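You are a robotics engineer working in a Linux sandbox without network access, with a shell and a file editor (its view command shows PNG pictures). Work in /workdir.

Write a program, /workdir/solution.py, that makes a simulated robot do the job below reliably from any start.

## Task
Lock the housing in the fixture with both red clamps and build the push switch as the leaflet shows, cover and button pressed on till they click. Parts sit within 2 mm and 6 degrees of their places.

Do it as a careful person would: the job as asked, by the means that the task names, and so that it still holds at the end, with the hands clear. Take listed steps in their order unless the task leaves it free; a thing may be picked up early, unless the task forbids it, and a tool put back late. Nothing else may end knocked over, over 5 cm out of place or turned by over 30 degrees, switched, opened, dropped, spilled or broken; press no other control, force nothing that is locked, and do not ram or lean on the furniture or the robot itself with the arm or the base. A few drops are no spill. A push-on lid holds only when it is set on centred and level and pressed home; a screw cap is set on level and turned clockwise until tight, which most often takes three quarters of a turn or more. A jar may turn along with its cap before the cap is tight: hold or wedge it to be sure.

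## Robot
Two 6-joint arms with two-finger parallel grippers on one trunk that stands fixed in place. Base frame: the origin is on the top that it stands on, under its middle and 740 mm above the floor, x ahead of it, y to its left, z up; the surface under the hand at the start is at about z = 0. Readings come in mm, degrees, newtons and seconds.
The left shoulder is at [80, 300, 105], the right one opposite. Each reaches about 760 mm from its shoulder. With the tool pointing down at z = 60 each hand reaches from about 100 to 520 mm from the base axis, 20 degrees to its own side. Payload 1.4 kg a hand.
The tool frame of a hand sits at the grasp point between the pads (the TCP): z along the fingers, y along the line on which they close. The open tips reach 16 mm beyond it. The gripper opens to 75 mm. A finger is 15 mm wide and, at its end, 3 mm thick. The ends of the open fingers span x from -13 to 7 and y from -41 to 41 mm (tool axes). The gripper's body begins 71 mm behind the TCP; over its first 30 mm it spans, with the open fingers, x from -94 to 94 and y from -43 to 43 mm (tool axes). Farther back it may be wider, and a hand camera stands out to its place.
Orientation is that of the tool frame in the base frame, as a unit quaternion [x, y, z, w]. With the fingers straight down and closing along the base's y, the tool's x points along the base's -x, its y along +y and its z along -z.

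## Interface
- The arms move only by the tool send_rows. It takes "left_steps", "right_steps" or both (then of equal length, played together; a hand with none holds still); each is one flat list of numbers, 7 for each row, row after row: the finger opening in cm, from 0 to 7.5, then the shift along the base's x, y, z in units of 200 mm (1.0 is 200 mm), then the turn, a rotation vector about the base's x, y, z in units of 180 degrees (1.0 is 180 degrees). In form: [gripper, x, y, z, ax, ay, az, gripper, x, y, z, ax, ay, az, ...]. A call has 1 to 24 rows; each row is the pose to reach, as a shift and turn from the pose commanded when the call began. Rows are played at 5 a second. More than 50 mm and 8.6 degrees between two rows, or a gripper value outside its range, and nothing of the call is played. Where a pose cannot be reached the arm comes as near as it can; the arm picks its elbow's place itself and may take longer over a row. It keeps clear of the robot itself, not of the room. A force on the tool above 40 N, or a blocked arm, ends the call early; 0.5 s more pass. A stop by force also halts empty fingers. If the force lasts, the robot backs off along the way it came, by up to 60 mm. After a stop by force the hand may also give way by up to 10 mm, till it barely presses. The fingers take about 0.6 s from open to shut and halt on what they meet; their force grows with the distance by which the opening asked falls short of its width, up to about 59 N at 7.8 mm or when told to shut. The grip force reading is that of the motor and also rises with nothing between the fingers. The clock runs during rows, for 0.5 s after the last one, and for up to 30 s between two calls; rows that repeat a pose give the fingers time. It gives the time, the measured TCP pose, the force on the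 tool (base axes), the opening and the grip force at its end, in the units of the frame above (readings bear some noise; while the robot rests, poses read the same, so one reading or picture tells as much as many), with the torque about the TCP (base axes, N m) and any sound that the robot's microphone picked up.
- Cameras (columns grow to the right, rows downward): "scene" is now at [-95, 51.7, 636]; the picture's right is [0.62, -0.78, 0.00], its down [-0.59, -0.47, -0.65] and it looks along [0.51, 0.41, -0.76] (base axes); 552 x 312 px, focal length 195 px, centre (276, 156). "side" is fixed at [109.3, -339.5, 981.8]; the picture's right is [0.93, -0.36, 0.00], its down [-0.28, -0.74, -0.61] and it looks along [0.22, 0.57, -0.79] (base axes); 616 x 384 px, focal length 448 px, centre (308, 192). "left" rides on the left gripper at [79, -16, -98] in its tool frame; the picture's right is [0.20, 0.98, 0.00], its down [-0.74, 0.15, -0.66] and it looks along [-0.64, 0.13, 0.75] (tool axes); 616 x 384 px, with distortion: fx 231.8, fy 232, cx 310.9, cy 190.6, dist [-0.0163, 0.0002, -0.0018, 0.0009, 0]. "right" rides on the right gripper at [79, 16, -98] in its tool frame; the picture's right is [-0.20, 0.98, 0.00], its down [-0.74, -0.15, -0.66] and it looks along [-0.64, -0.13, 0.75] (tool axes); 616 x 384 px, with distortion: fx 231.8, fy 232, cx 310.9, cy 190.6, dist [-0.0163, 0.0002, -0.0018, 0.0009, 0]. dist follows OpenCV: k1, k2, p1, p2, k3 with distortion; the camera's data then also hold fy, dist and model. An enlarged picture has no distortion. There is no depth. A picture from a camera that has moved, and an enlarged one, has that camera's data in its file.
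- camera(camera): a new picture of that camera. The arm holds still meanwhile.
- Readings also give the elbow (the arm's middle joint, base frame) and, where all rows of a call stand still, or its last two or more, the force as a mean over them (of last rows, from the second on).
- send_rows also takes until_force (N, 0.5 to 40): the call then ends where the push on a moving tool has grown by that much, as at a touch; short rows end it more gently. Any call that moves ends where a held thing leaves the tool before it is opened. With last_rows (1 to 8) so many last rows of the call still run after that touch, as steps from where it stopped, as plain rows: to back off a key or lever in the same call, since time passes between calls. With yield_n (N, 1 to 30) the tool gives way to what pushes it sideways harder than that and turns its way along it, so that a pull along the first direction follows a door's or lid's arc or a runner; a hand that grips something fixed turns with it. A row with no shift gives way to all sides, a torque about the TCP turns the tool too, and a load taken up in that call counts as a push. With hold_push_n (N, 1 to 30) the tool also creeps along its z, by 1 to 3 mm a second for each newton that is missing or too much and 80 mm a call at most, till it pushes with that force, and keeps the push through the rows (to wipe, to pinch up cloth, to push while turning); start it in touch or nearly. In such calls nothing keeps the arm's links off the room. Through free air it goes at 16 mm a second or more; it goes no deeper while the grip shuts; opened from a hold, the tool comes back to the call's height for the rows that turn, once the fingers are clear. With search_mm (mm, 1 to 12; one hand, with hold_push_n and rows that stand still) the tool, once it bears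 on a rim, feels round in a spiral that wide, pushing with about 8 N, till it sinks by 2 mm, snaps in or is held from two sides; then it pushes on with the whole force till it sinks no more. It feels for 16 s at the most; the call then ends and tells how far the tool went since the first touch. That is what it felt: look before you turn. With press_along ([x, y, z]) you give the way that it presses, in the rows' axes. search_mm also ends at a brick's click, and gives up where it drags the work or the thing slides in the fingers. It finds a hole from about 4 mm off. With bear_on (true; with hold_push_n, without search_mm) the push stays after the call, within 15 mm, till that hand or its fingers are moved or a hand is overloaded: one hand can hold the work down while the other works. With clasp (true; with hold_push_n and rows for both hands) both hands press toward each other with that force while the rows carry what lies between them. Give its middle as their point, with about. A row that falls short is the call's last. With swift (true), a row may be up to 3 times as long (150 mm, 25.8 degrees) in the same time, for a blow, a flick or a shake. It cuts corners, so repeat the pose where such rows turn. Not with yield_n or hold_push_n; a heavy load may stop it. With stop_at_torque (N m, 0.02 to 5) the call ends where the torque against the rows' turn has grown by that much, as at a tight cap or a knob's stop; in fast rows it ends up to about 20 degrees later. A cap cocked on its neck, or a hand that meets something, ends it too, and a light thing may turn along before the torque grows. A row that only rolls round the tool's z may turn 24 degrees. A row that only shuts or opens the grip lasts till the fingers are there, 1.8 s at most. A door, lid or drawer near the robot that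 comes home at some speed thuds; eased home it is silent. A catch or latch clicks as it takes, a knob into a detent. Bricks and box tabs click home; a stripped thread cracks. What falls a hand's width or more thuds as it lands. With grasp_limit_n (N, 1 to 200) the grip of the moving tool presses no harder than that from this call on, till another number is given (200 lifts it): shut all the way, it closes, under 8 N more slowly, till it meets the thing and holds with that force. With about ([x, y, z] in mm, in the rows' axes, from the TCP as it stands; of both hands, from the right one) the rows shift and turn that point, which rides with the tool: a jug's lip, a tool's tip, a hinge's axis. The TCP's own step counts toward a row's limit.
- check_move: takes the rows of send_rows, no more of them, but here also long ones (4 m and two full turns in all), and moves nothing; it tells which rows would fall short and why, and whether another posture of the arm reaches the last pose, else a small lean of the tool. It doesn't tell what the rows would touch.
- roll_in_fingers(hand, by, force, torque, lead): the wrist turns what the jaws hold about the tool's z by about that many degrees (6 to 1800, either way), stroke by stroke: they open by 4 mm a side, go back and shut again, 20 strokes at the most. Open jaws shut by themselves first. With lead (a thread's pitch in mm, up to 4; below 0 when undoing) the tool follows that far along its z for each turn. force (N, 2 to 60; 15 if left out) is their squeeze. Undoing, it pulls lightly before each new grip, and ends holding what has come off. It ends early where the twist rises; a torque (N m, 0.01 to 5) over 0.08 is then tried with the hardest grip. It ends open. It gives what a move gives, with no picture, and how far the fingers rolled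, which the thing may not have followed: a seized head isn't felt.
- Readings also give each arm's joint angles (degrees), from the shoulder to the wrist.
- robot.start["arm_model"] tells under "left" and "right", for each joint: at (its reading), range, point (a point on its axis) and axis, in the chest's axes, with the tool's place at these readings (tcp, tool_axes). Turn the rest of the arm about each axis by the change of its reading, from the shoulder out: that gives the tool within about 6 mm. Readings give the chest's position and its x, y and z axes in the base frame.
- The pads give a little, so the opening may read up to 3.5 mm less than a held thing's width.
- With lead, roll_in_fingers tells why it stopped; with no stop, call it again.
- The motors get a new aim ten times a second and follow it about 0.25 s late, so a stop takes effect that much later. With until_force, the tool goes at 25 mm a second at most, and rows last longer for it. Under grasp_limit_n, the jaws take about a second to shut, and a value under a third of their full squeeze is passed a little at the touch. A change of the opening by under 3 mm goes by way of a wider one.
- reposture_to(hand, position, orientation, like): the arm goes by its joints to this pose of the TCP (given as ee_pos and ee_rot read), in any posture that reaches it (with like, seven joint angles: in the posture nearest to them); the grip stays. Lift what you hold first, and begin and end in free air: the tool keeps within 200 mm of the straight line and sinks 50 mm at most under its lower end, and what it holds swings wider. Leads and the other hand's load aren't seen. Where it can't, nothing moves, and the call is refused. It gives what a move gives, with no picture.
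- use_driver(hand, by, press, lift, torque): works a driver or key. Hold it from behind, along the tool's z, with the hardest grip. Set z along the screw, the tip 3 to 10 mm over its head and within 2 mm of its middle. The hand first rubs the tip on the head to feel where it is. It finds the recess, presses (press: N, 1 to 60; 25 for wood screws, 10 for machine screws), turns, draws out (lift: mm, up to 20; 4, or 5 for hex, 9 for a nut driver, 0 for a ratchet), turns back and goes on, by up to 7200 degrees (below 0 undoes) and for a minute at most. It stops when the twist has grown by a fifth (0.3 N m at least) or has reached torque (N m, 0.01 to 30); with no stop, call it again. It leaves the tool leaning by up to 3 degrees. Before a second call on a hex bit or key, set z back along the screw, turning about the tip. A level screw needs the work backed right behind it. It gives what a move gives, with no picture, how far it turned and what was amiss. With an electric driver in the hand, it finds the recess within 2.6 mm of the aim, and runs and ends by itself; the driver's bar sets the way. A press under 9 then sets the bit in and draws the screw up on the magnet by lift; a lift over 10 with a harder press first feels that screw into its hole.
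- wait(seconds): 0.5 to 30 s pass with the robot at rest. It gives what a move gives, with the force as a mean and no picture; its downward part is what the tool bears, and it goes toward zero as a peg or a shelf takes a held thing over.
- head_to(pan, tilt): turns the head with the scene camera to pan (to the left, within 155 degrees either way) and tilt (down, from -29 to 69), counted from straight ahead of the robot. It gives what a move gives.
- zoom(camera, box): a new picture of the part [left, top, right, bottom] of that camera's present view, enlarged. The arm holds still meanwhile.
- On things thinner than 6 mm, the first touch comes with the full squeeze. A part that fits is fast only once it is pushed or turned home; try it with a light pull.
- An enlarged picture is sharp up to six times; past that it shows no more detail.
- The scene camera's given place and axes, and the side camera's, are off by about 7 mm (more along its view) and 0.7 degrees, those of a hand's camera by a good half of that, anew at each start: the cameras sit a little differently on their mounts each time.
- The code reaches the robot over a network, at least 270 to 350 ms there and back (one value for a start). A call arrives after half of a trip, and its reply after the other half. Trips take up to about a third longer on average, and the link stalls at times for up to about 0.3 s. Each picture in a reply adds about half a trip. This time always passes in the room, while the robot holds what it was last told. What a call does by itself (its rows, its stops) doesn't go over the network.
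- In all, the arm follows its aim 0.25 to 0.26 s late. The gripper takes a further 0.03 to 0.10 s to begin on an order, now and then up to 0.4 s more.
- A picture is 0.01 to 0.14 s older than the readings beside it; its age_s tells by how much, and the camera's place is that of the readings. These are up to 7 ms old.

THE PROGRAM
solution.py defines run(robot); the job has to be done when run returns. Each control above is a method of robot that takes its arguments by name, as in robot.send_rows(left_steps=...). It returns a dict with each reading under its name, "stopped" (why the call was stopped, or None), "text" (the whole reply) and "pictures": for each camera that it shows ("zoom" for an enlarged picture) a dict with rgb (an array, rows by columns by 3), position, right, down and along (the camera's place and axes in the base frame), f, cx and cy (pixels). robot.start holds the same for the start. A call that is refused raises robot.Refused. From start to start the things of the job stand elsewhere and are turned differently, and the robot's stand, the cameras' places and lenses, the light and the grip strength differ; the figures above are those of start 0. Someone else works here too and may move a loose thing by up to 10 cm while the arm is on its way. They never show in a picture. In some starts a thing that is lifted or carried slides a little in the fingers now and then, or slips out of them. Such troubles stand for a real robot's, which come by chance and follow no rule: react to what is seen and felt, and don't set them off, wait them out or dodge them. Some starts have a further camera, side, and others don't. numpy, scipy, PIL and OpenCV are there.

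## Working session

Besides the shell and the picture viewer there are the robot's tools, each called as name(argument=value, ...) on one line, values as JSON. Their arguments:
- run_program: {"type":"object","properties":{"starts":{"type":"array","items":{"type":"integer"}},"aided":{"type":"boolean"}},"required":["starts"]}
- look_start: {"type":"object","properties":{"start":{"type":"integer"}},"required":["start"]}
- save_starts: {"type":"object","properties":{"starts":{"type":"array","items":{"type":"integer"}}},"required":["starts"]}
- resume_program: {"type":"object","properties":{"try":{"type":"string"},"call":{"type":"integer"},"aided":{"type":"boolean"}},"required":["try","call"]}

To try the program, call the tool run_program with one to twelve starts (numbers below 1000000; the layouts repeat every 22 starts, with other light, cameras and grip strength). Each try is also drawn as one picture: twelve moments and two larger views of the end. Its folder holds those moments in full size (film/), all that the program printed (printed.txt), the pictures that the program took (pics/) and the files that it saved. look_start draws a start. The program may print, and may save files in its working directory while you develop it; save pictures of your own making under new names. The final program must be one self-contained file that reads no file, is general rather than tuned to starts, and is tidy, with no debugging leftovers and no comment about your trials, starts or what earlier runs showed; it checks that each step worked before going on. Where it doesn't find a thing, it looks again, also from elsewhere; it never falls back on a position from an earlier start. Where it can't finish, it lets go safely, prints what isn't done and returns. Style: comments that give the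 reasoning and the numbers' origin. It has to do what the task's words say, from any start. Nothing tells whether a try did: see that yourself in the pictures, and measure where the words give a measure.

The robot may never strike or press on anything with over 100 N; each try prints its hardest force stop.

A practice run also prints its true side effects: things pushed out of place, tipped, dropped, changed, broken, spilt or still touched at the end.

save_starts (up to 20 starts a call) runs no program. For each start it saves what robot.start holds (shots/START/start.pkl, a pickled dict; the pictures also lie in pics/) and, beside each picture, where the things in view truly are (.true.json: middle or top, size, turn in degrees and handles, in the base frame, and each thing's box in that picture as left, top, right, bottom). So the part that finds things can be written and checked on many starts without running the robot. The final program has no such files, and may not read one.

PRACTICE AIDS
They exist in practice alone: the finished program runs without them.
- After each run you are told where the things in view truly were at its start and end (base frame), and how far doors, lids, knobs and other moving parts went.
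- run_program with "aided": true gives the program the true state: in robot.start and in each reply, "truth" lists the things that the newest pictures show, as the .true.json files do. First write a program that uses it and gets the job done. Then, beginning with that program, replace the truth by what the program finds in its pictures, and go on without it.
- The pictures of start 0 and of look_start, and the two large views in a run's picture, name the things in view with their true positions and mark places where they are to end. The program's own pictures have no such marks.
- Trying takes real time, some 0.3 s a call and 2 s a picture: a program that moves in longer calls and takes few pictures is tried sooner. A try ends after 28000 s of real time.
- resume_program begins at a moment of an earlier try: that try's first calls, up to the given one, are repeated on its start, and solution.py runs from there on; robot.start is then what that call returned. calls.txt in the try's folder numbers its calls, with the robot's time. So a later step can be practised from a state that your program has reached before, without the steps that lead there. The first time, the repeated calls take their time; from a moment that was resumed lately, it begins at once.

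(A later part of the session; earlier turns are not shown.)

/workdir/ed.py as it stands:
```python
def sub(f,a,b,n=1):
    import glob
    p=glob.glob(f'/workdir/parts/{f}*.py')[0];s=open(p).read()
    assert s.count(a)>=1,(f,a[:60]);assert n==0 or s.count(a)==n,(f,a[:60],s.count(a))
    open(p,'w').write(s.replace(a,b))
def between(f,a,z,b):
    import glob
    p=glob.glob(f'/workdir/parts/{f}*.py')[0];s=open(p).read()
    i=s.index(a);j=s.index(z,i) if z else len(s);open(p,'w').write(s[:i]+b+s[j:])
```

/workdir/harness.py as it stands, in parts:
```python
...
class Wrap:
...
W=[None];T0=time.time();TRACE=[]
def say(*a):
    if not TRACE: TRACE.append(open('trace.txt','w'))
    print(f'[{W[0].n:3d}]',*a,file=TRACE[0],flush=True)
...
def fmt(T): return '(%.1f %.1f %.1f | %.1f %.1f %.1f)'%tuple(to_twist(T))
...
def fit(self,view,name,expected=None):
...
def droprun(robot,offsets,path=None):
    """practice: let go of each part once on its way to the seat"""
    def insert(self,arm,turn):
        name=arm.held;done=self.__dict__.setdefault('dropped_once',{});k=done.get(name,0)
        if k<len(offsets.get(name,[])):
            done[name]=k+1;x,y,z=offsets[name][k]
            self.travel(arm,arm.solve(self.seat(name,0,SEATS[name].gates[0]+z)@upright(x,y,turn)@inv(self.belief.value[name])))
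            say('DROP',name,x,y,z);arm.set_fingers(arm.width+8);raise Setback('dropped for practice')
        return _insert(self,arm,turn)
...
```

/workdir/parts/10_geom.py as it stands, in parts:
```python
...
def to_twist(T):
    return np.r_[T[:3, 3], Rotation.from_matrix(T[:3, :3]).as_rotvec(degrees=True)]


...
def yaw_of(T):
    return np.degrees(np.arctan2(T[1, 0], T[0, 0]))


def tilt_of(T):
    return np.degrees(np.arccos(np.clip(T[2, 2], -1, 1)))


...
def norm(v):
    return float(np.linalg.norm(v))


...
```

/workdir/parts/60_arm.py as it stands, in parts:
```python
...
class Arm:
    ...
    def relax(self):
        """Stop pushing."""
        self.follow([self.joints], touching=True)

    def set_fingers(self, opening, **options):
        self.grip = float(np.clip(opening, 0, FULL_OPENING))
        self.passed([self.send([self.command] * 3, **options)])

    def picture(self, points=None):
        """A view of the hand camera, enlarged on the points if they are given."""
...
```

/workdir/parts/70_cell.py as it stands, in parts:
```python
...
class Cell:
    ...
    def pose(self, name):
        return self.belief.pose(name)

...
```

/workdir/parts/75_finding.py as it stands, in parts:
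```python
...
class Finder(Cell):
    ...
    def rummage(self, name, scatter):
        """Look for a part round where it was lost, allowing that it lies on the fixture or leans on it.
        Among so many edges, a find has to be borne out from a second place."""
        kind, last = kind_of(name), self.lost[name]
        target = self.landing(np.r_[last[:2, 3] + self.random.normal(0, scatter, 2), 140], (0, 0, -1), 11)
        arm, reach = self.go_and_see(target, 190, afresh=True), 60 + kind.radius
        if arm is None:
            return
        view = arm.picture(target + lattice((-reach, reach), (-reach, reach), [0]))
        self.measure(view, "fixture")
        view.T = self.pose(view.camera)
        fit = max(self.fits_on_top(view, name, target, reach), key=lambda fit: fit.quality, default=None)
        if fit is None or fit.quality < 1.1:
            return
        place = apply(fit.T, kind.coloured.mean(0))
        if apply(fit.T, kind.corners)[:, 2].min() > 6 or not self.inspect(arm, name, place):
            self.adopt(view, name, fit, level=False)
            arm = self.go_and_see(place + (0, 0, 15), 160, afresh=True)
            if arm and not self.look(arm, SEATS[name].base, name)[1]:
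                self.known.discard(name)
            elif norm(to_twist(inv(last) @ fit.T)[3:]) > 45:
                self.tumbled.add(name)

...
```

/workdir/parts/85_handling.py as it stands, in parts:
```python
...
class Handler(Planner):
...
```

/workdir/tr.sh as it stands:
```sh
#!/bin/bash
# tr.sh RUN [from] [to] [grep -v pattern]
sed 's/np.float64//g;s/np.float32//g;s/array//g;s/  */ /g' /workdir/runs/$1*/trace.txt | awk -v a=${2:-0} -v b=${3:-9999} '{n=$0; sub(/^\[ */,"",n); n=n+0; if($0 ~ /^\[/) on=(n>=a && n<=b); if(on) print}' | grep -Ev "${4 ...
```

View /workdir/v/a.png

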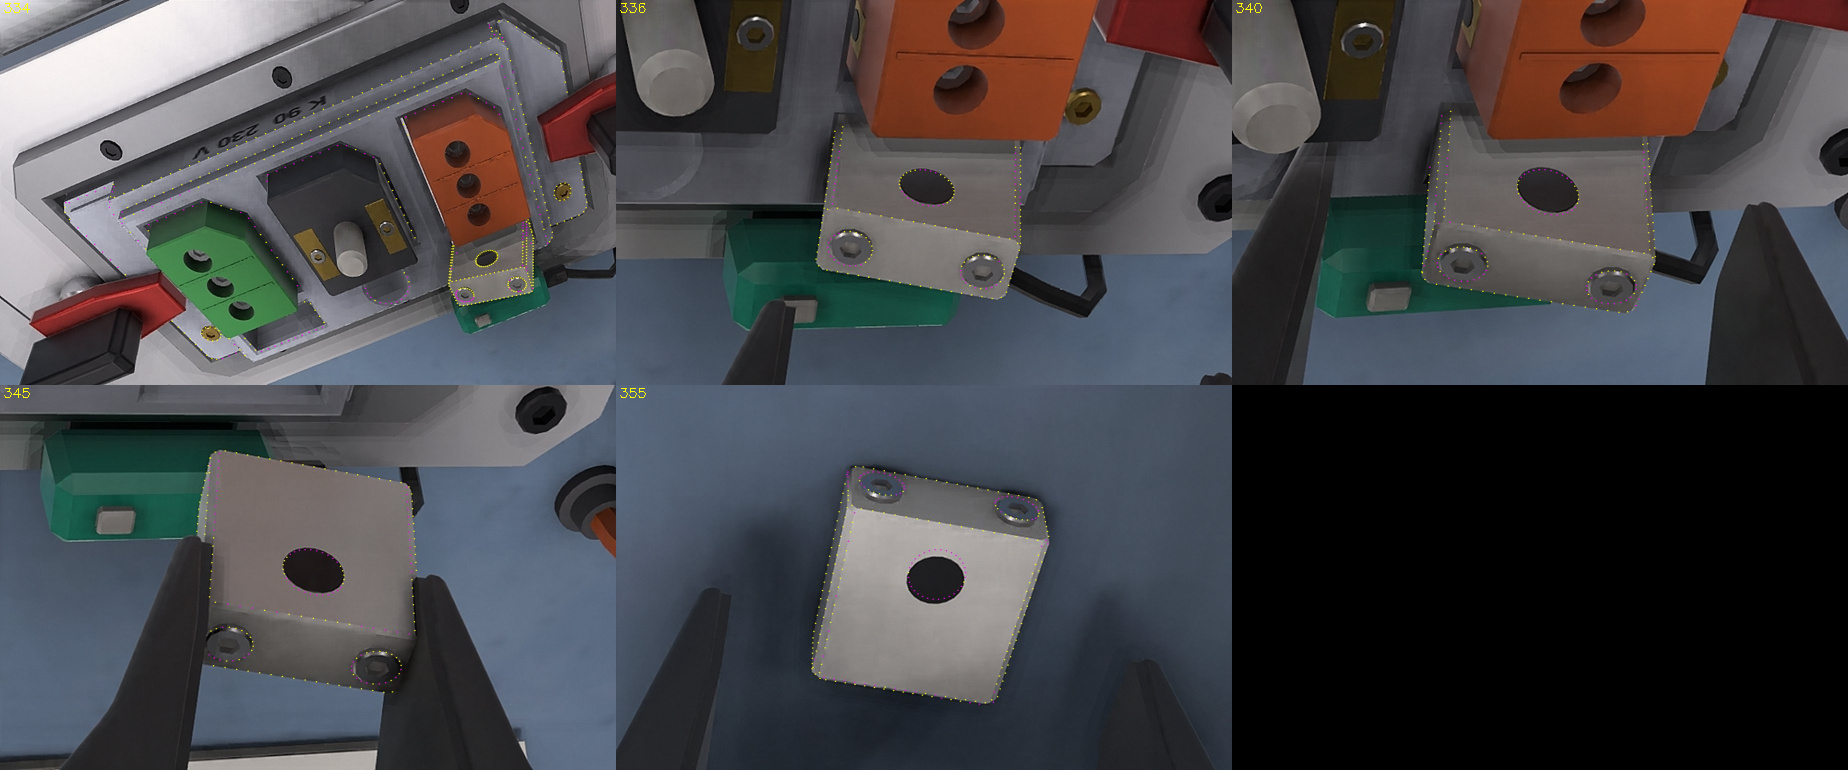

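```bash
cd /workdir && cat harness.py; ls runs/051_start3 | grep -v cp_; cat parts/60_arm.py
```

```text
# dev only: tracing wrappers round the final-style parts
from lib import *
import lib,os,traceback
class Wrap:
    def __init__(s,robot):
        s._r=robot;s.start=robot.start;s.Refused=robot.Refused;s.n=0;s.last=robot.start;s.truth={};s.clock=0;s.note(robot.start)
    def note(s,r):
        s.clock=r.get('clock',s.clock)
        if r.get('truth'): s.truth=r['truth']
    def __getattr__(s,n):
        if n.startswith('_'): raise AttributeError(n)
        def call(**kw):
            r=getattr(s._r,n)(**kw);s.n+=1;s.note(r)
            if 'clock' in r:
                s.last=r
                odd=[l for l in r['text'].splitlines() if not l.startswith(('clock','left_','right_','chest','head pan','left joints allow','right joints allow'))]
                odd=[l for l in odd if not l.startswith("stops so far")]
                if odd or r["stopped"]: say('  TEXT',n,r['stopped'],' | '.join(odd)[:300])
            return r
        return call
    def __getstate__(s): return {k:v for k,v in s.__dict__.items() if k not in('_r','Refused','last')}
    def __setstate__(s,d): s.__dict__.update(d)
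W=[None];T0=time.time();TRACE=[]
def say(*a):
    if not TRACE: TRACE.append(open('trace.txt','w'))
    print(f'[{W[0].n:3d}]',*a,file=TRACE[0],flush=True)
def wrap_robot(robot):
    TRACE.clear();W[0]=Wrap(robot);return W[0]
def fmt(T): return '(%.1f %.1f %.1f | %.1f %.1f %.1f)'%tuple(to_twist(T))
_fit=Cell.fit
def fit(self,view,name,expected=None):
    t=time.time();E=self.pose(name) if expected is None else expected;d=self.belief.doubt(view.camera,name)
    f=_fit(self,view,name,expected)
    say(f'   fit {name} sup {f.support:.2f} mer {f.merit:.2f} L{f.length:.0f} f{view.f:.0f} off',fmt(inv(E)@f.T),'sig %.1f %.1f'%(np.sqrt(np.trace(d[:3,:3])),np.sqrt(np.trace(d[3:,3:]))),f'{time.time()-t:.1f}s')
    os.makedirs('fits',exist_ok=True);o=self.occluders(view,[name])
    if max(view.size)<1000:
        view.im=draw(view,kind_of(name).shape,f.T,o,im=getattr(view,'im',None));cv2.imwrite(f'fits/{W[0].n:03d}.jpg',view.im,[1,85])
    pickle.dump(dict(rgb=cv2.imencode('.png',view.rgb)[1],f=view.f,centre=view.centre,T=view.T,E=E,fit=f.T,doubt=d,others=[x for x in o if norm(x.middle-E[:3,3])<250],name=name),open(f'fits/{W[0].n:03d}_{name.split()[0]}.pkl','wb')) if os.path.exists('/workdir/KEEP') else None
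    return f
Cell.fit=fit
_settle=Arm.settle
def settle(self,T,*a,**k):
    n=W[0].n;e0=fmt(inv(self.T)@T);r=_settle(self,T,*a,**k);say(f'   settle {e0} -> {fmt(inv(self.T)@T)} in {W[0].n-n}');return r
Arm.settle=settle
_travel=Cell.travel
def travel(self,arm,goal):
    t=time.time();r=_travel(self,arm,goal);say(f'   travel {arm.side} {np.round(goal)} err {np.round(arm.joints-goal,1)} {time.time()-t:.1f}s');return r
def checkpoint(obj,label):
    pickle.dump(obj,open(f'cp_{label}.pkl','wb'));say('CHECKPOINT',label,'call',W[0].n)
def restore(robot,path):
    obj=pickle.load(open(path,'rb'));w=obj.robot;w._r=robot;w.Refused=robot.Refused;w.last=robot.start;W[0]=w;TRACE.clear();return obj
lib.say=say;lib.fmt=fmt
KEY={'contact unit':'contact','orange terminal':'orange','green terminal':'green','first cord grip':'cord','second cord grip':'cord'}
def seed(cell,S):
    B=cell.belief;rng=np.random.default_rng(0)
    for name in ['fixture','leaflet',*PARTS]:
        T=truepose(S,KEY.get(name,name))[name.startswith('second')]
        T=shift(*rng.normal(0,3,2))@T;B.put(name,T,level_spread(T,5,.3,.1,2));cell.known.add(name)
    for name,end in CLAMPS.items(): B.put(name,clamp_pose(end,0),spread(.3,.3,.3,.1,.1,2),'fixture');cell.known.add(name)
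def fetch(cell,arm,name):
    B=cell.belief
    V=cell.viewpoints(arm,cell.pose(name)[:3,3],190,but=(name,));cell.travel(arm,V[0]);say(name,cell.look(arm,name),fmt(cell.pose(name)))
    G=grasps(kind_of(name),np.eye(4),SEATS[name].depth,(-30,-20,-10,0,10,20,30))
    p,op=cell.pick_costs(arm,name,cell.pose(name),G);f,turn=cell.fitting_costs(arm,name,G);k=np.argmin(p+f)
    say('grasp',k,fmt(G[k].T),op[k],turn[k],(p+f)[k])
    if not np.isfinite((p+f)[k]): return None
    cell.pick(arm,name,G[k],op[k]);say('held',arm.opening,fmt(inv(B.value[name])))
    return turn[k]

_advance=Job.advance
def advance(self,name):
    pickle.dump(self,open(f'cp_{W[0].n:03d}.pkl','wb'));say('ADVANCE',name,'clock',W[0].clock)
    return _advance(self,name)
Job.advance=advance
_find=Finder.find
def find(self,name):
    say('FIND',name);r=_find(self,name);say('FOUND',name,fmt(self.pose(name)));return r
Finder.find=find
_route=Cell.route
def route(self,arm,goal):
    t=time.time();r=_route(self,arm,goal);say(f'   route {arm.side} {np.round(goal)} {None if r is None else len(r)} {time.time()-t:.1f}s');return r
Cell.route=route
def devrun(robot,path=None):
    job=restore(robot,path) if path else Job(wrap_robot(robot))
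    try:
        job.build();job.finish()
    except Exception: say(traceback.format_exc());print(traceback.format_exc()[-600:])
    say('END clock',W[0].clock,'rss',rss())
def seeded(robot):
    S=int(os.getcwd().split('start')[-1].split('_')[0])%22;J=Job(wrap_robot(robot))
    for name in ['fixture','leaflet',*PARTS]:
        P=truepose(S,KEY.get(name,name))
        if len(P)>name.startswith('second'): T=P[name.startswith('second')];J.belief.put(name,T,level_spread(T,3,.3,.1,2));J.known.add(name)
    for name,end in CLAMPS.items(): J.belief.put(name,clamp_pose(end,0),spread(.3,.3,.3,.1,.1,2),'fixture');J.known.add(name)
    J.order.sort(key=lambda side: norm(J.pose('fixture')[:3,3]-shoulder(side)))
    J.bench=J.in_range(GRID)&(GRID[...,0]>120)&(np.linalg.norm(GRID-J.pose('fixture')[:3,3],axis=2)<330)
    return J,S

import resource
def rss(): return resource.getrusage(resource.RUSAGE_SELF).ru_maxrss//1024
_survey=Finder.survey
def survey(self):
    r=_survey(self);say('RSS',rss());return r
Finder.survey=survey
_fot=Finder.fits_on_top
def fits_on_top(self,view,name,target,reach):
    if W[0].n: pickle.dump((self,view.rgb,{k:v for k,v in view.__dict__.items() if k not in('rgb','smooth','im')},name,target,reach),open(f'rum_{W[0].n:03d}.pkl','wb'))
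    t=time.time();F=_fot(self,view,name,target,reach)
    for f in F: say('  top',name,f'sup {f.support:.2f} q {f.quality:.2f} L{f.length:.0f}',fmt(inv(self.seat(name))@f.T))
    say(f'  top time {time.time()-t:.1f} rss',rss())
    if F:
        f=max(F,key=lambda f:f.quality);os.makedirs('fits',exist_ok=True);cv2.imwrite(f'fits/rum_{W[0].n:03d}.jpg',draw(view,kind_of(name).shape,f.T,self.occluders(view)),[1,85])
    return F
Finder.fits_on_top=fits_on_top
_insert=Handler.insert
def droprun(robot,offsets,path=None):
    """practice: let go of each part once on its way to the seat"""
    def insert(self,arm,turn):
        name=arm.held;done=self.__dict__.setdefault('dropped_once',{});k=done.get(name,0)
        if k<len(offsets.get(name,[])):
            done[name]=k+1;x,y,z=offsets[name][k]
            self.travel(arm,arm.solve(self.seat(name,0,SEATS[name].gates[0]+z)@upright(x,y,turn)@inv(self.belief.value[name])))
            say('DROP',name,x,y,z);arm.set_fingers(arm.width+8);raise Setback('dropped for practice')
        return _insert(self,arm,turn)
    Handler.insert=insert
    def find(self,name):
        try: return _find2(self,name)
        except Setback as e:
            if 'not to be found' in str(e): say('GIVE UP');raise SystemExit
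            raise
    _find2=Finder.find;Finder.find=find
    with suppress(SystemExit): devrun(robot,path)
calls.txt
film
film.png
fits
pics
printed.txt
rum_067.pkl
rum_151.pkl
rum_224.pkl
rum_244.pkl
rum_302.pkl
rum_332.pkl
solution.py
trace.txt
# ======================================================================================
# Moving one arm.  Paths are planned in the joint angles that the arm is believed to truly have.
# ======================================================================================

BACKLASH = np.array([0.19, 0.07, 0, 0, 0.1, 0.07])      # degrees that a link trails its motor
FRICTION = np.array([[-0.3, -1.1, -0.6, -0.75, -0.67, -0.45],     # degrees that a motor trails its command,
                     [0.27, 0.65, 0.75, 0.55, 0.67, 0.53]])        # when its angle falls and when it rises
CLOSE = 300                                             # mm from a shoulder
STIFFNESS = 0.5                                         # N for each mm that the command lies below a touch


class Setback(Exception):
    """A step did not work out.  Things may have changed, so look again before going on."""


class Barred(Setback):
    """The robot would not go that near to its own body.  Nothing has moved."""


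class Blocked(Setback):
    """The arm has met something."""


class Arm:
    def __init__(self, robot, side, belief):
        self.robot, self.side, self.belief = robot, side, belief
        self.tool, self.camera = side + " tool", side + " camera"
        self.command = self.motors(robot.start)
        self.mount = inv(tool_frame(side, self.command)) @ View(robot.start["pictures"][side]).given
        belief.add_arm(side, self.command, self.mount)
        self.grip = self.opening = FULL_OPENING
        self.lag = FRICTION + [-BACKLASH, BACKLASH]
        self.in_step = False        # whether the robot's commanded pose is known exactly
        self.held, self.width = None, 0.0       # the part between the fingers
        self.parked = np.r_[self.command[0], FOLDED[1:]]
        self.sounds, self.force = [], 0.0       # what was heard, and the last upward force on the tool

    @property
    def joints(self):
        read = self.belief.read[self.side]
        return read + self.belief.bias(self.side, read)

    @property
    def T(self):
        return self.belief.pose(self.tool)

    def solve(self, T):
        return joints_at(self.side, T @ inv(self.belief.value[self.tool]))

    @property
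    def offsets(self):
        return self.belief.value[self.side][:6]

    def is_parked(self):
        return norm(self.belief.read[self.side] - self.parked) < 6

    def room(self, joints):
        return joint_room(joints - self.offsets)

    def guard(self, joints, opening):
        """Distance of the hand from where the robot refuses to take it; that goes by the joint readings."""
        frames, balls = link_frames(self.side, joints - self.offsets), hand_balls(opening, self.mount)
        hand, upper_arm = carried(frames[-1], balls), (frames[1][:, None, :3, 3], frames[2][:, None, :3, 3], UPPER_ARM_GUARD)
        return np.min([(off_segment(hand, a, b) - balls[:, 3]).min(1) - radius for a, b, radius in (*GUARDS, upper_arm)], 0)

    def motors(self, reply):
        """The joint readings are rounded, so they give the hand's turn and the TCP reading its place."""
        q, sign = reply[self.side + "_joint angles"], SIDES[self.side]
        rough = tool_frame(self.side, [-sign * q[0], q[1], q[3] - 90, q[4] - 90, sign * (q[5] - 90), sign * q[6]])
        return joints_at(self.side, pose(rough[:3, :3], reply[self.side + "_ee_pos"]))

    def passed(self, motor_path):
        """The links follow their motors through the backlash."""
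        links = self.belief.read[self.side]
        for motors in motor_path:
            links = np.clip(links, motors - BACKLASH, motors + BACKLASH)
        self.belief.arm_moved(self.side, links)

    def rows(self, commands):
        origin, rows, turn = tool_frame(self.side, self.command), [], np.zeros(3)
        for T in tool_frame(self.side, commands):
            last, turn = turn, Rotation.from_matrix(T[:3, :3] @ origin[:3, :3].T).as_rotvec() / np.pi
            if norm(turn - last) > 1:       # past half a turn, keep going the same way round
                turn -= 2 * unit(turn)
            rows += [self.grip / 10, *(T - origin)[:3, 3] / 200, *turn]
        return {self.side + "_steps": [float(v) for v in rows]}

    def send(self, commands, **options):
        """Play joint commands as rows.  Gives the motors' angles at the end.  Near its guards the robot
        is asked first, because a move that it cuts short leaves the commanded pose unknown."""
        commands = np.array(commands)
        if self.in_step and (commands != self.command).any() and self.guard(commands + self.offsets, self.grip).min() < 15:
            if "robot's body" in self.robot.check_move(**self.rows(commands[::-1 - len(commands) // 24][::-1]))["text"]:
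                raise Barred(f"the {self.side} arm would come too near to the robot's body")
        for first in range(0, len(commands), 24):
            reply = self.robot.send_rows(**self.rows(commands[first:first + 24]), **options)
            self.command = commands[first:first + 24][-1]
            self.opening, self.force = reply[self.side + "_opening"], reply[self.side + "_wrist_force"][2]
            self.sounds += [line for line in reply["text"].splitlines() if line.startswith("heard")]
            trouble = reply["stopped"] or next((words for words in ("out of reach", "leant on") if words in reply["text"]), None)
            if trouble:
                self.command, self.in_step = self.motors(reply), False
                self.passed([self.command])
                met = any(words in trouble for words in ("force", "blocked", "leant on"))
                raise (Blocked if met else Setback)(f"the {self.side} arm reports: {trouble}")
        return self.motors(reply)

    def get_in_step(self):
        """Rows count from the commanded pose, which is not told.  This sets it outright, in free air.
        Close to its body the robot refuses that; the guess then has to serve for the way out."""
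        if not self.in_step:
            T = tool_frame(self.side, self.command)
            with suppress(self.robot.Refused):
                reply = self.robot.reposture_to(hand=self.side, position=T[:3, 3].tolist(),
                                                orientation=Rotation.from_matrix(T[:3, :3]).as_quat().tolist())
                self.passed([self.motors(reply)])
                self.in_step = True

    def lead_to(self, commands, command):
        """Append steps up to a command, none over 8 degrees or 35 mm (25 mm with a load).  With the
        arm nearly stretched they shrink to a third, or the hand goes on creeping for seconds after them."""
        way = np.linspace(commands[-1], np.clip(command, JOINT_LOW - 2, JOINT_HIGH + 2), 33)
        tools = tool_frame(self.side, way)
        lengths = np.linalg.norm(np.diff(tools[:, :3, 3], axis=0), axis=1) / (25 if self.held else 35)
        turns = np.degrees(Rotation.from_matrix(tools[1:, :3, :3] @ tools[:-1, :3, :3].transpose(0, 2, 1)).magnitude()) / 8
        slowing = np.interp(way[1:, 2], (STRETCHED - 10, STRETCHED + 10), (3, 1))
        steps = np.r_[0, np.cumsum(np.max([lengths, turns, np.abs(np.diff(way[:, 2])) / 8], 0) * slowing + 1e-6)]
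        shares = np.interp(np.linspace(0, steps[-1], int(np.ceil(steps[-1])) + 1), steps, np.linspace(0, 1, 33))
        commands += [way[0] + share * (way[-1] - way[0]) for share in shares[1:]]

    def follow(self, path, touching=False):
        """Go along joint angles.  Each joint's command leads it by the lag that its friction causes in
        that direction; the lags are learnt from free moves."""
        start = at = self.belief.read[self.side]
        goals, run, commands = start + np.array(path) - self.joints, np.zeros(6), [self.command]
        goals += self.belief.bias(self.side, start) - self.belief.bias(self.side, goals)
        for goal in goals:
            step = np.where(np.abs(goal - at) > 0.04, goal - at, 0)
            at, run = at + step, np.where(step * run < 0, step, run + step)
            led = at + self.lag[(step > 0).astype(int), range(6)]
            held = np.clip(commands[-1], *(at + 0.6 * self.lag))        # well short of slipping
            self.lead_to(commands, np.where(step != 0, led, held))
        motors = self.send(commands[1:] + commands[-1:] * 2)
        self.passed(goals - goals[-1] + motors if norm(goals[-1] - start) > 3 and not touching else [motors])
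        if not touching and norm(np.diff(tool_frame(self.side, [motors, goals[-1]])[:, :3, 3], axis=0)) > 20:
            self.relax()
            raise Blocked(f"something is in the {self.side} arm's way")
        lag = np.clip(self.command - self.belief.read[self.side], *(2 * FRICTION + [-BACKLASH, BACKLASH]))
        for j in np.flatnonzero((np.abs(run) > 1) & (np.abs(run) < 20) & (not touching)):
            self.lag[int(run[j] > 0), j] += 0.25 * (lag[j] - self.lag[int(run[j] > 0), j])

    def nudge(self, change):
        """Turn some joints by a little.  A joint that sticks is asked for more each time, starting from
        less than its usual lag, because it cannot be stopped once it slips."""
        at, way = self.belief.read[self.side], np.sign(change)
        lead = way * np.maximum(way * (self.command - at), 0.8 * way * self.lag[(way > 0).astype(int), range(6)])
        commands = [self.command]
        self.lead_to(commands, np.where(way != 0, at + change + lead, self.command))
        self.passed([self.send(commands[1:] + commands[-1:] * 2)])

    def line(self, *poses, step=8.0):
        """Joint angles along straight lines from the present pose through the given ones."""
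        path = []
        for A, B in zip((self.T, *poses), poses):
            twist = to_twist(inv(A) @ B)
            count = int(np.ceil(max(norm(twist[:3]) / step, norm(twist[3:]) / 4, 0.1)))
            path += [A @ from_twist(twist * t) for t in np.linspace(0, 1, count + 1)[1:]]
        return self.solve(np.array(path))

    def move(self, *poses, step=8.0, touching=False):
        path = self.line(*poses, step=step)
        if self.room(path).min() < -0.8:
            raise Setback(f"a move is beyond the {self.side} arm's joints")
        self.follow(path, touching=touching)

    def way_out(self, *poses):
        """A path as nearly along the lines as the joints allow, with 5 degrees to spare while the command is in doubt."""
        spare = 0 if self.in_step else 5
        motors = np.clip(self.line(*poses) - self.offsets, JOINT_LOW + spare, JOINT_HIGH - spare)
        return np.r_[[self.joints], motors + self.offsets]

    def withdraw(self, *poses):
        self.follow(self.way_out(*poses), touching=True)

    def settle(self, T, within=0.5, height=1.5, point=(0, 0, TIP)):
        """Come to rest with a point of the tool where T puts it, within so many mm across and in
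        height.  Friction leaves each joint that moves about 0.2 degrees off, so the last corrections
        use only the shoulder, for height, and the wrist, whose levers are short.
        Gives whether it had to move."""
        fine = [1, 3, 4, 5]
        for attempt in range(12):
            *links, tool = link_frames(self.side, self.joints)
            axes = np.array([link[:3, axis] for link, axis in zip(links, JOINT_AXES)])
            levers = np.radians(np.cross(axes, apply(tool, point) - [link[:3, 3] for link in links]))
            turn = Rotation.from_matrix(T[:3, :3] @ self.T[:3, :3].T).as_rotvec(degrees=True)
            change = np.zeros(6)
            change[fine] = np.linalg.solve(np.c_[levers, axes @ T[:3, 2]][fine].T,
                                           np.r_[apply(T, point) - apply(self.T, point), turn @ T[:3, 2]])
            if norm(turn - change @ axes) > 1.0 + 0.1 * attempt or np.abs(change).max() > 2:
                self.move(T, step=15)
                continue
            reach = np.maximum(np.linalg.norm(levers, axis=1), 1.0)
            change[np.abs(change) * reach < np.array([1, height, 1, within, within, within]) * (1 + 0.08 * attempt)] = 0
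            if not change.any():
                break
            self.nudge(change)
        return attempt > 0

    def dip(self, point):
        """The turn of the joints that lowers a point by 1 mm.  The shoulder is about level with the work,
        so it does that alone, and the joints that would stir the point sideways can stay stuck."""
        return np.eye(6)[1] * np.degrees(1 / (norm((point - shoulder(self.side))[:2]) - 20))

    def sink(self, joints):
        """The like for the fingertips down at the bench.  Close to the shoulder the elbow has to help,
        or they would swing inward."""
        tip, *moved = tool_frame(self.side, joints + np.eye(6)[:3] * [[0], [1], [1]])[:, :3] @ (0, 0, TIP, 1)
        if reach_of(tip) > CLOSE:
            return self.dip(tip)
        return np.r_[0, np.linalg.lstsq((moved - tip).T, (0, 0, -1), rcond=None)[0], 0, 0, 0]

    def relax(self):
        """Stop pushing."""
        self.follow([self.joints], touching=True)

    def set_fingers(self, opening, **options):
        self.grip = float(np.clip(opening, 0, FULL_OPENING))
        self.passed([self.send([self.command] * 3, **options)])

    def picture(self, points=None):
        """A view of the hand camera, enlarged on the points if they are given."""
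        lens, zoom = self.robot.start["pictures"][self.side], 1
        height, width = lens["rgb"].shape[:2]
        if points is not None:
            seen = apply(inv(self.belief.pose(self.camera)), points)
            uv = np.clip(lens["f"] * seen[:, :2] / np.maximum(seen[:, 2:], 1) + (lens["cx"], lens["cy"]), 0, (width, height))
            zoom = min(6, *((width, height) / (np.ptp(uv, axis=0) + 1)))
        if zoom < 1.1:
            view = View(self.robot.camera(camera=self.side)["pictures"][self.side])
        else:
            half = np.array([width, height]) / zoom / 2
            middle = np.clip((uv.min(0) + uv.max(0)) / 2, half, (width, height) - half)
            view = View(self.robot.zoom(camera=self.side, box=np.r_[middle - half, middle + half].tolist())["pictures"]["zoom"])
        self.passed([joints_at(self.side, view.given @ inv(self.mount))])
        view.camera, view.T = self.camera, self.belief.pose(self.camera)
        return view
```

```bash
cd /workdir && python3 - <<'EOF'
from ed import *
sub('75',"""            elif norm(to_twist(inv(last) @ fit.T)[3:]) > 45:
""","""            elif max(tilt_of(inv(last) @ fit.T), (kind.period == 360) * abs(yaw_of(inv(last) @ fit.T))) > 45:
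""")
EOF
cat >> harness.py <<'EOF'
def watch_letgo():
    def let_go(self,arm,wider,base,T,doubt):
        def note(w):
            if base is None:
                name=arm.held;v=self.picture(arm,name);os.makedirs('fits',exist_ok=True);cv2.imwrite(f'fits/w{W[0].n:03d}_{w}.jpg',v.rgb[:,:,::-1])
                say('  watch',w,fmt(arm.T),'part',fmt(self.pose(name)),np.round(W[0].last[arm.side+'_wrist_force'],1))
        note('touch');arm.relax();note('relax');arm.set_fingers(arm.width+wider);note('open')
        self.belief.put(arm.held,T,doubt,base);arm.held=None
    Handler.let_go=let_go
EOF
cat > solution.py <<'EOF'
import sys;sys.path.insert(0,'/workdir')
from harness import *
def run(robot):
    watch_letgo();droprun(robot,{n:[(0,0,22)] for n in PARTS},'/workdir/runs/051_start3/cp_345.pkl')
EOF
```

```text
(no output)
```

resume_program(try="051_start3", call=345)

```text
start 3: the program ran to its end; ended at 1496 s after 316 calls; force stops 0; side effects: none; picture: runs/052_start3/film.png
truly, at the start (base frame, mm): long switch housing middle [577.0, 428.0, 11.0], turned 150.0 degrees; orange mains terminal middle [468.0, 590.0, 13.0], turned 151.0 degrees; green load terminal middle [291.0, 254.0, 13.0], turned -45.0 degrees; contact unit middle [709.0, 512.0, 20.0], turned -78.0 degrees; cord grip middle [370.0, 44.0, 12.0], turned 140.0 degrees; cord grip middle [264.0, -31.0, 12.0], turned -114.0 degrees; pilot lamp middle [470.0, 404.0, 16.0], turned -81.0 degrees; switch cover middle [154.0, 56.0, 10.0], turned 165.0 degrees; button cap middle [81.0, -125.0, 8.0], turned -103.0 degrees; leaflet middle [562.0, -23.0, 133.0], turned -136.0 degrees; right swing clamp middle [324.0, 152.0, 83.0], turned to 0.0 degrees (shut 90.0, open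 0.0)
truly, at the end (base frame, mm): long switch housing middle [386.0, 209.0, 73.0], turned -135.0 degrees; orange mains terminal middle [405.0, 238.0, 82.0], turned -135.0 degrees; green load terminal middle [357.0, 190.0, 82.0], turned -135.0 degrees; contact unit middle [381.0, 213.0, 89.0], turned -135.0 degrees; cord grip middle [422.0, 221.0, 81.0], turned -135.0 degrees; cord grip middle [374.0, 173.0, 81.0], turned -135.0 degrees; pilot lamp middle [398.0, 196.0, 85.0], turned -144.0 degrees; switch cover middle [386.0, 209.0, 89.0], turned -135.0 degrees; button cap middle [381.0, 213.0, 109.0], turned -54.0 degrees; left swing clamp middle [442.0, 265.0, 83.0], turned to 90.0 degrees (shut 90.0, open 0.0); right swing clamp middle [329.0, 152.0, 83.0], turned to 90.0 degrees (shut 90.0, open 0.0)
truly, parts that move: right swing clamp turns from 90 (shut) to 0 (open) degrees: 0 at the start, 0 to 90 on the way, 90 at the end; left swing clamp turns from 90 (shut) to 0 (open) degrees: 0 at the start, 0 to 90 on the way, 90 at the end
setback: dropped for practice
setback: the second cord grip is not where it was
setback: the second cord grip is not where it was
setback: the left arm reports: out of reach
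setback: the second cord grip is not where it was
setback: dropped for practice
setback: dropped for practice
setback: dropped for practice
the switch is built and clamped
```

```bash
cd /workdir; W=230 ./tr.sh 052_start3 0 999 " fit | route | settle |hints|inspect|plates| top " | head -150
```

```text
[345] ADVANCE first cord grip clock 815.0
[345] deliver first cord grip inf 10.215163912580866 (420.0 380.0 0.0 | 0.0 0.0 90.0)
[349] watch touch (417.0 379.6 31.8 | -0.8 169.6 0.4) part (419.0 379.6 0.7 | 0.0 0.1 90.1) [0.9 0.5 6. ]
[351] watch relax (417.1 379.5 31.9 | -0.7 169.6 0.4) part (419.1 379.6 0.8 | 0.0 0.0 90.0) [-2.4 0.5 2.4]
[353] watch open (417.2 379.5 31.7 | -0.7 169.6 0.4) part (419.3 379.6 0.6 | 0.0 -0.0 90.0) [1.4 0. 1.7]
[354] ADVANCE first cord grip clock 835.1
[354] FIND first cord grip
[356] FOUND first cord grip (418.6 379.7 0.0 | 0.0 -0.0 89.8)
[356] ADVANCE first cord grip clock 836.9
[356] choice first cord grip 1.4 ('left', '(0.0 2.0 31.7 | 122.0 122.0 -10.7)', '(0.0 0.0 0.0 | 0.0 0.0 0.0)', (42.0))
[361] closed 20.7 22.0 22.0
[363] ADVANCE first cord grip clock 847.3
[363] deliver first cord grip 1.0847377400569151 inf False
[372] entry (0.4 0.3 4.6 | -0.3 -0.5 -0.1)
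[373] down (0.2 0.8 7.2 | -0.4 -0.5 0.0) 11.8 []
[374] seen (-0.4 1.2 7.1 | 0.0 -0.4 -0.2)
[378] seat first cord grip (0.1 0.0 0.3 | -0.2 0.1 -179.8)
[378] ADVANCE second cord grip clock 875.8
[378] choice second cord grip 1.3 ('left', '(0.0 2.0 31.7 | 122.0 122.0 -10.7)', '(0.0 0.0 0.0 | 0.0 0.0 0.0)', (42.0))
[384] closed 20.7 22.0 22.0
[386] ADVANCE second cord grip clock 890.5
[386] deliver second cord grip 1.008501927376057 inf False
[387] DROP second cord grip 0 0 22
[388] SETBACK dropped for practice 
[389] ADVANCE second cord grip clock 898.8
[389] FIND second cord grip
[393] explore [440. 100. 0.] 0.41641253810028694
[410] FOUND second cord grip (402.9 119.8 4.5 | 85.7 30.4 30.5)
[410] ADVANCE second cord grip clock 950.6
[410] choice second cord grip 27.7 ('right', '(-0.0 14.3 17.4 | 90.7 90.7 -52.4)', '(0.4 -3.2 0.5 | -16.3 -1.3 4.4)', (38.0))
[410] stroke second cord grip 1.3279866514568135 ('right', '(422.2 125.6 23.8 | -2.7 165.4 22.0)', ([ 46., 63., -58., -25., 1., -44.]), ([-52.5 , -90.93, 0. ]), ([23.87, 4.79, 6.67]))
[427] SETBACK the second cord grip is not where it was 
[428] ADVANCE second cord grip clock 1024.5
[428] FIND second cord grip
[432] FOUND second cord grip (402.8 117.8 4.5 | 86.5 31.3 29.8)
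[432] ADVANCE second cord grip clock 1035.5
[432] choice second cord grip 34.3 ('right', '(-0.0 14.5 15.6 | 83.7 83.7 -58.6)', '(-0.1 -2.2 0.2 | -11.3 0.0 -4.1)', (36.0))
[432] stroke second cord grip 1.081985430189706 ('left', '(389.0 97.5 22.9 | -153.2 -76.8 8.1)', ([-38., 37., -11., -16., -1., -89.]), ([70.48, 25.65, 0. ]), ([-24.47, 2.93, 4.56]))
[439] raked (-1.2 0.9 1.5 | 0.0 -0.1 0.2) -1.0 (387.8 97.9 23.0 | -153.5 -76.3 8.1) (387.8 97.9 23.0 | -153.5 -76.3 8.1)
[440] ADVANCE second cord grip clock 1065.6
[440] FIND second cord grip
[442] FOUND second cord grip (455.0 149.2 4.5 | 80.3 40.3 41.0)
[442] ADVANCE second cord grip clock 1067.7
[442] choice second cord grip 31.3 ('left', '(-3.9 14.5 11.8 | 89.0 15.7 15.7)', '(-0.1 2.2 0.2 | 11.3 -0.0 4.1)', (38.0))
[442] stroke second cord grip -0.06402064814077679 ('left', '(448.1 141.2 23.6 | 124.1 130.4 -0.0)', ([-28., 40., -16., -24., 0., -60.]), ([42.29, 15.39, 0. ]), ([-10.56, 3.55, -0.38]))
[446] SETBACK the second cord grip is not where it was 
[447] ADVANCE second cord grip clock 1081.7
[447] FIND second cord grip
[449] FOUND second cord grip (454.2 149.1 4.5 | 81.9 40.2 40.6)
[449] ADVANCE second cord grip clock 1083.9
[449] choice second cord grip 31.4 ('left', '(0.0 13.4 11.8 | 69.3 69.3 -69.3)', '(0.0 0.0 0.0 | -0.0 -0.0 -12.0)', (48.0))
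[449] stroke second cord grip 0.34888401829995774 ('left', '(438.8 136.7 23.3 | -147.6 -87.8 9.0)', ([-29., 43., -21., -12., -1., -90.]), ([30., 0., 0.]), ([-19.97, 3.7 , -7. ]))
[455] TEXT send_rows None left hand out of reach, approached as far as the arm can: row 13 (row 13: joint 4 at its end (1 is at the shoulder); short by 4.0 mm and 0.0 degrees)
[455] SETBACK the left arm reports: out of reach 
[456] ADVANCE second cord grip clock 1102.2
[456] choice second cord grip 31.5 ('left', '(-5.7 14.3 11.8 | 87.8 23.5 23.5)', '(0.1 1.2 0.1 | 6.0 -0.0 -10.4)', (38.0))
[456] stroke second cord grip 0.3804812968369481 ('left', '(467.6 161.8 22.5 | -29.9 -177.5 -0.0)', ([-19., 50., -34., -16., -0., -0.]), ([-37.5 , -64.95, 0. ]), ([18.42, 2.78, 2.75]))
[460] SETBACK the second cord grip is not where it was 
[461] ADVANCE second cord grip clock 1120.1
[461] FIND second cord grip
[463] FOUND second cord grip (465.5 141.1 4.5 | 79.6 46.6 46.2)
[463] ADVANCE second cord grip clock 1125.4
[463] choice second cord grip 24.0 ('left', '(-3.9 14.5 11.8 | 89.0 15.7 15.7)', '(0.0 0.0 0.0 | 0.0 0.0 0.0)', (44.0))
[463] stroke second cord grip inf False
[476] closed 23.5 23.5 23.5
[478] ADVANCE second cord grip clock 1156.1
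[478] deliver second cord grip inf 22.935382956065467 (285.9 289.8 4.5 | 29.6 -110.4 -110.4)
[483] watch touch (280.7 302.0 18.9 | 40.5 -155.8 4.6) part (282.8 290.2 5.3 | 29.2 -110.3 -110.2) [-1.4 0.4 7.1]
[485] watch relax (280.3 302.0 19.2 | 40.5 -155.7 4.6) part (282.4 290.1 5.6 | 29.1 -110.3 -110.2) [0.3 0.4 3.1]
[487] watch open (280.1 301.9 19.1 | 40.5 -155.6 4.6) part (282.1 290.1 5.5 | 29.1 -110.2 -110.2) [-0.2 0.6 1.3]
[488] ADVANCE second cord grip clock 1177.5
[488] FIND second cord grip
[490] FOUND second cord grip (282.6 289.9 4.5 | 28.1 -107.6 -112.1)
[490] ADVANCE second cord grip clock 1179.3
[490] choice second cord grip 13.5 ('left', '(-0.0 14.3 17.4 | 90.7 90.7 -52.4)', '(0.0 0.0 0.0 | 0.0 0.0 0.0)', (42.0))
[495] closed 21.2 22.0 22.0
[497] ADVANCE second cord grip clock 1192.8
[497] deliver second cord grip inf 11.266810675139826 (280.0 300.0 0.7 | 10.4 2.9 29.7)
[502] watch touch (276.8 306.9 20.3 | 66.4 118.6 -30.9) part (281.3 299.0 0.3 | 9.7 3.1 30.1) [-2.6 4.2 9.3]
[504] watch relax (277.3 306.1 20.5 | 66.2 118.3 -31.0) part (281.7 298.1 0.5 | 9.4 2.9 30.1) [-1.9 -0.2 2.3]
[506] watch open (277.2 306.1 20.4 | 66.2 118.3 -31.0) part (281.6 298.1 0.4 | 9.4 3.0 30.1) [-0.3 1.4 1.3]
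[508] ADVANCE second cord grip clock 1214.1
[508] choice second cord grip 1.3 ('left', '(0.0 2.0 31.7 | 122.0 122.0 -10.7)', '(0.0 0.0 0.0 | 0.0 0.0 0.0)', (42.0))
[514] closed 21.4 22.0 22.0
[516] ADVANCE second cord grip clock 1227.5
[516] deliver second cord grip 1.4711666637957412 inf False
[526] entry (-0.4 0.1 4.0 | -1.5 0.0 0.4)
[527] down (0.2 1.1 9.1 | -0.6 -0.3 0.3) 12.2 []
[528] seen (-0.2 1.4 9.1 | -0.3 -0.2 0.3)
[532] seat second cord grip (-0.1 -0.0 -0.0 | -0.1 0.6 179.7)
[532] ADVANCE lamp clock 1255.2
[532] choice lamp 1.5 ('left', '(-2.0 0.0 36.2 | 0.0 170.0 0.0)', '(0.0 0.0 0.0 | 0.0 0.0 0.0)', (32.0))
[540] closed 10.8 11.6 11.6
[542] ADVANCE lamp clock 1271.8
[542] deliver lamp 0.9732799294263221 inf False
[543] DROP lamp 0 0 22
[544] SETBACK dropped for practice 
[545] ADVANCE lamp clock 1280.4
[545] FIND lamp
[549] FOUND lamp (407.5 185.8 69.3 | -5.1 -4.2 -137.2)
[549] ADVANCE lamp clock 1289.4
[557] push 6 (-1.9 15.6 116.0 | -114.6 122.8 8.4) 7.0 []
[558] push 12 (-2.0 15.9 115.2 | -114.4 122.8 9.3) 15.3 []
[563] seat lamp (1.8 0.3 -1.6 | -1.3 -3.5 -5.7)
[563] ADVANCE cover clock 1315.1
[563] choice cover 1.4 ('left', '(2.0 -0.0 22.2 | -179.3 0.0 15.7)', '(0.0 0.0 0.0 | 0.0 0.0 0.0)', (75.0))
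[569] closed 55.6 56.0 56.0
[571] ADVANCE cover clock 1330.7
[571] deliver cover 0.8603576139812371 inf False
[573] DROP cover 0 0 22
[574] SETBACK dropped for practice 
[576] ADVANCE cover clock 1345.9
[576] FIND cover
[580] FOUND cover (397.5 201.1 78.8 | -0.1 -0.3 -136.1)
[580] ADVANCE cover clock 1358.2
[590] TEXT send_rows None heard: snap
[590] push 6 (0.5 -2.3 112.7 | -121.4 122.1 11.4) 10.8 ['heard: snap']
[595] seat cover (-0.4 -0.6 -0.1 | -1.0 0.0 -0.2)
[595] ADVANCE button clock 1382.3
[595] choice button 1.4 ('left', '(-1.7 1.0 20.2 | 44.1 164.5 -3.9)', '(0.0 0.0 0.0 | 0.0 0.0 0.0)', (44.0))
[604] closed 22.9 24.0 24.0
[606] ADVANCE button clock 1407.2
[606] deliver button 0.792822959926048 inf False
[607] DROP button 0 0 22
[608] SETBACK dropped for practice 
[609] ADVANCE button clock 1418.6
[609] FIND button
[613] explore [320. 280. 0.] 0.4141998456203725
[629] FOUND button (327.8 516.9 -0.0 | 0.0 0.0 1.5)
[629] ADVANCE button clock 1442.9
[629] choice button 1.3 ('left', '(-1.7 -1.0 20.2 | -44.1 164.5 3.9)', '(0.0 0.0 0.0 | 0.0 0.0 0.0)', (44.0))
[634] closed 22.5 24.0 24.0
[636] ADVANCE button clock 1453.8
[636] deliver button 0.7143767859663072 inf False
[654] entry (0.4 -0.7 3.3 | -0.4 -1.2 0.2)
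[655] down (0.6 0.1 39.1 | 0.6 -1.0 -0.1) 7.3 []
[656] TEXT send_rows None heard: snap
[656] push 6 (0.9 -9.0 119.7 | -150.2 86.0 15.3) 10.1 ['heard: snap']
[660] seat button (0.2 0.1 -0.2 | -0.4 0.6 90.0)
[661] END clock 1496.3 rss 294
```

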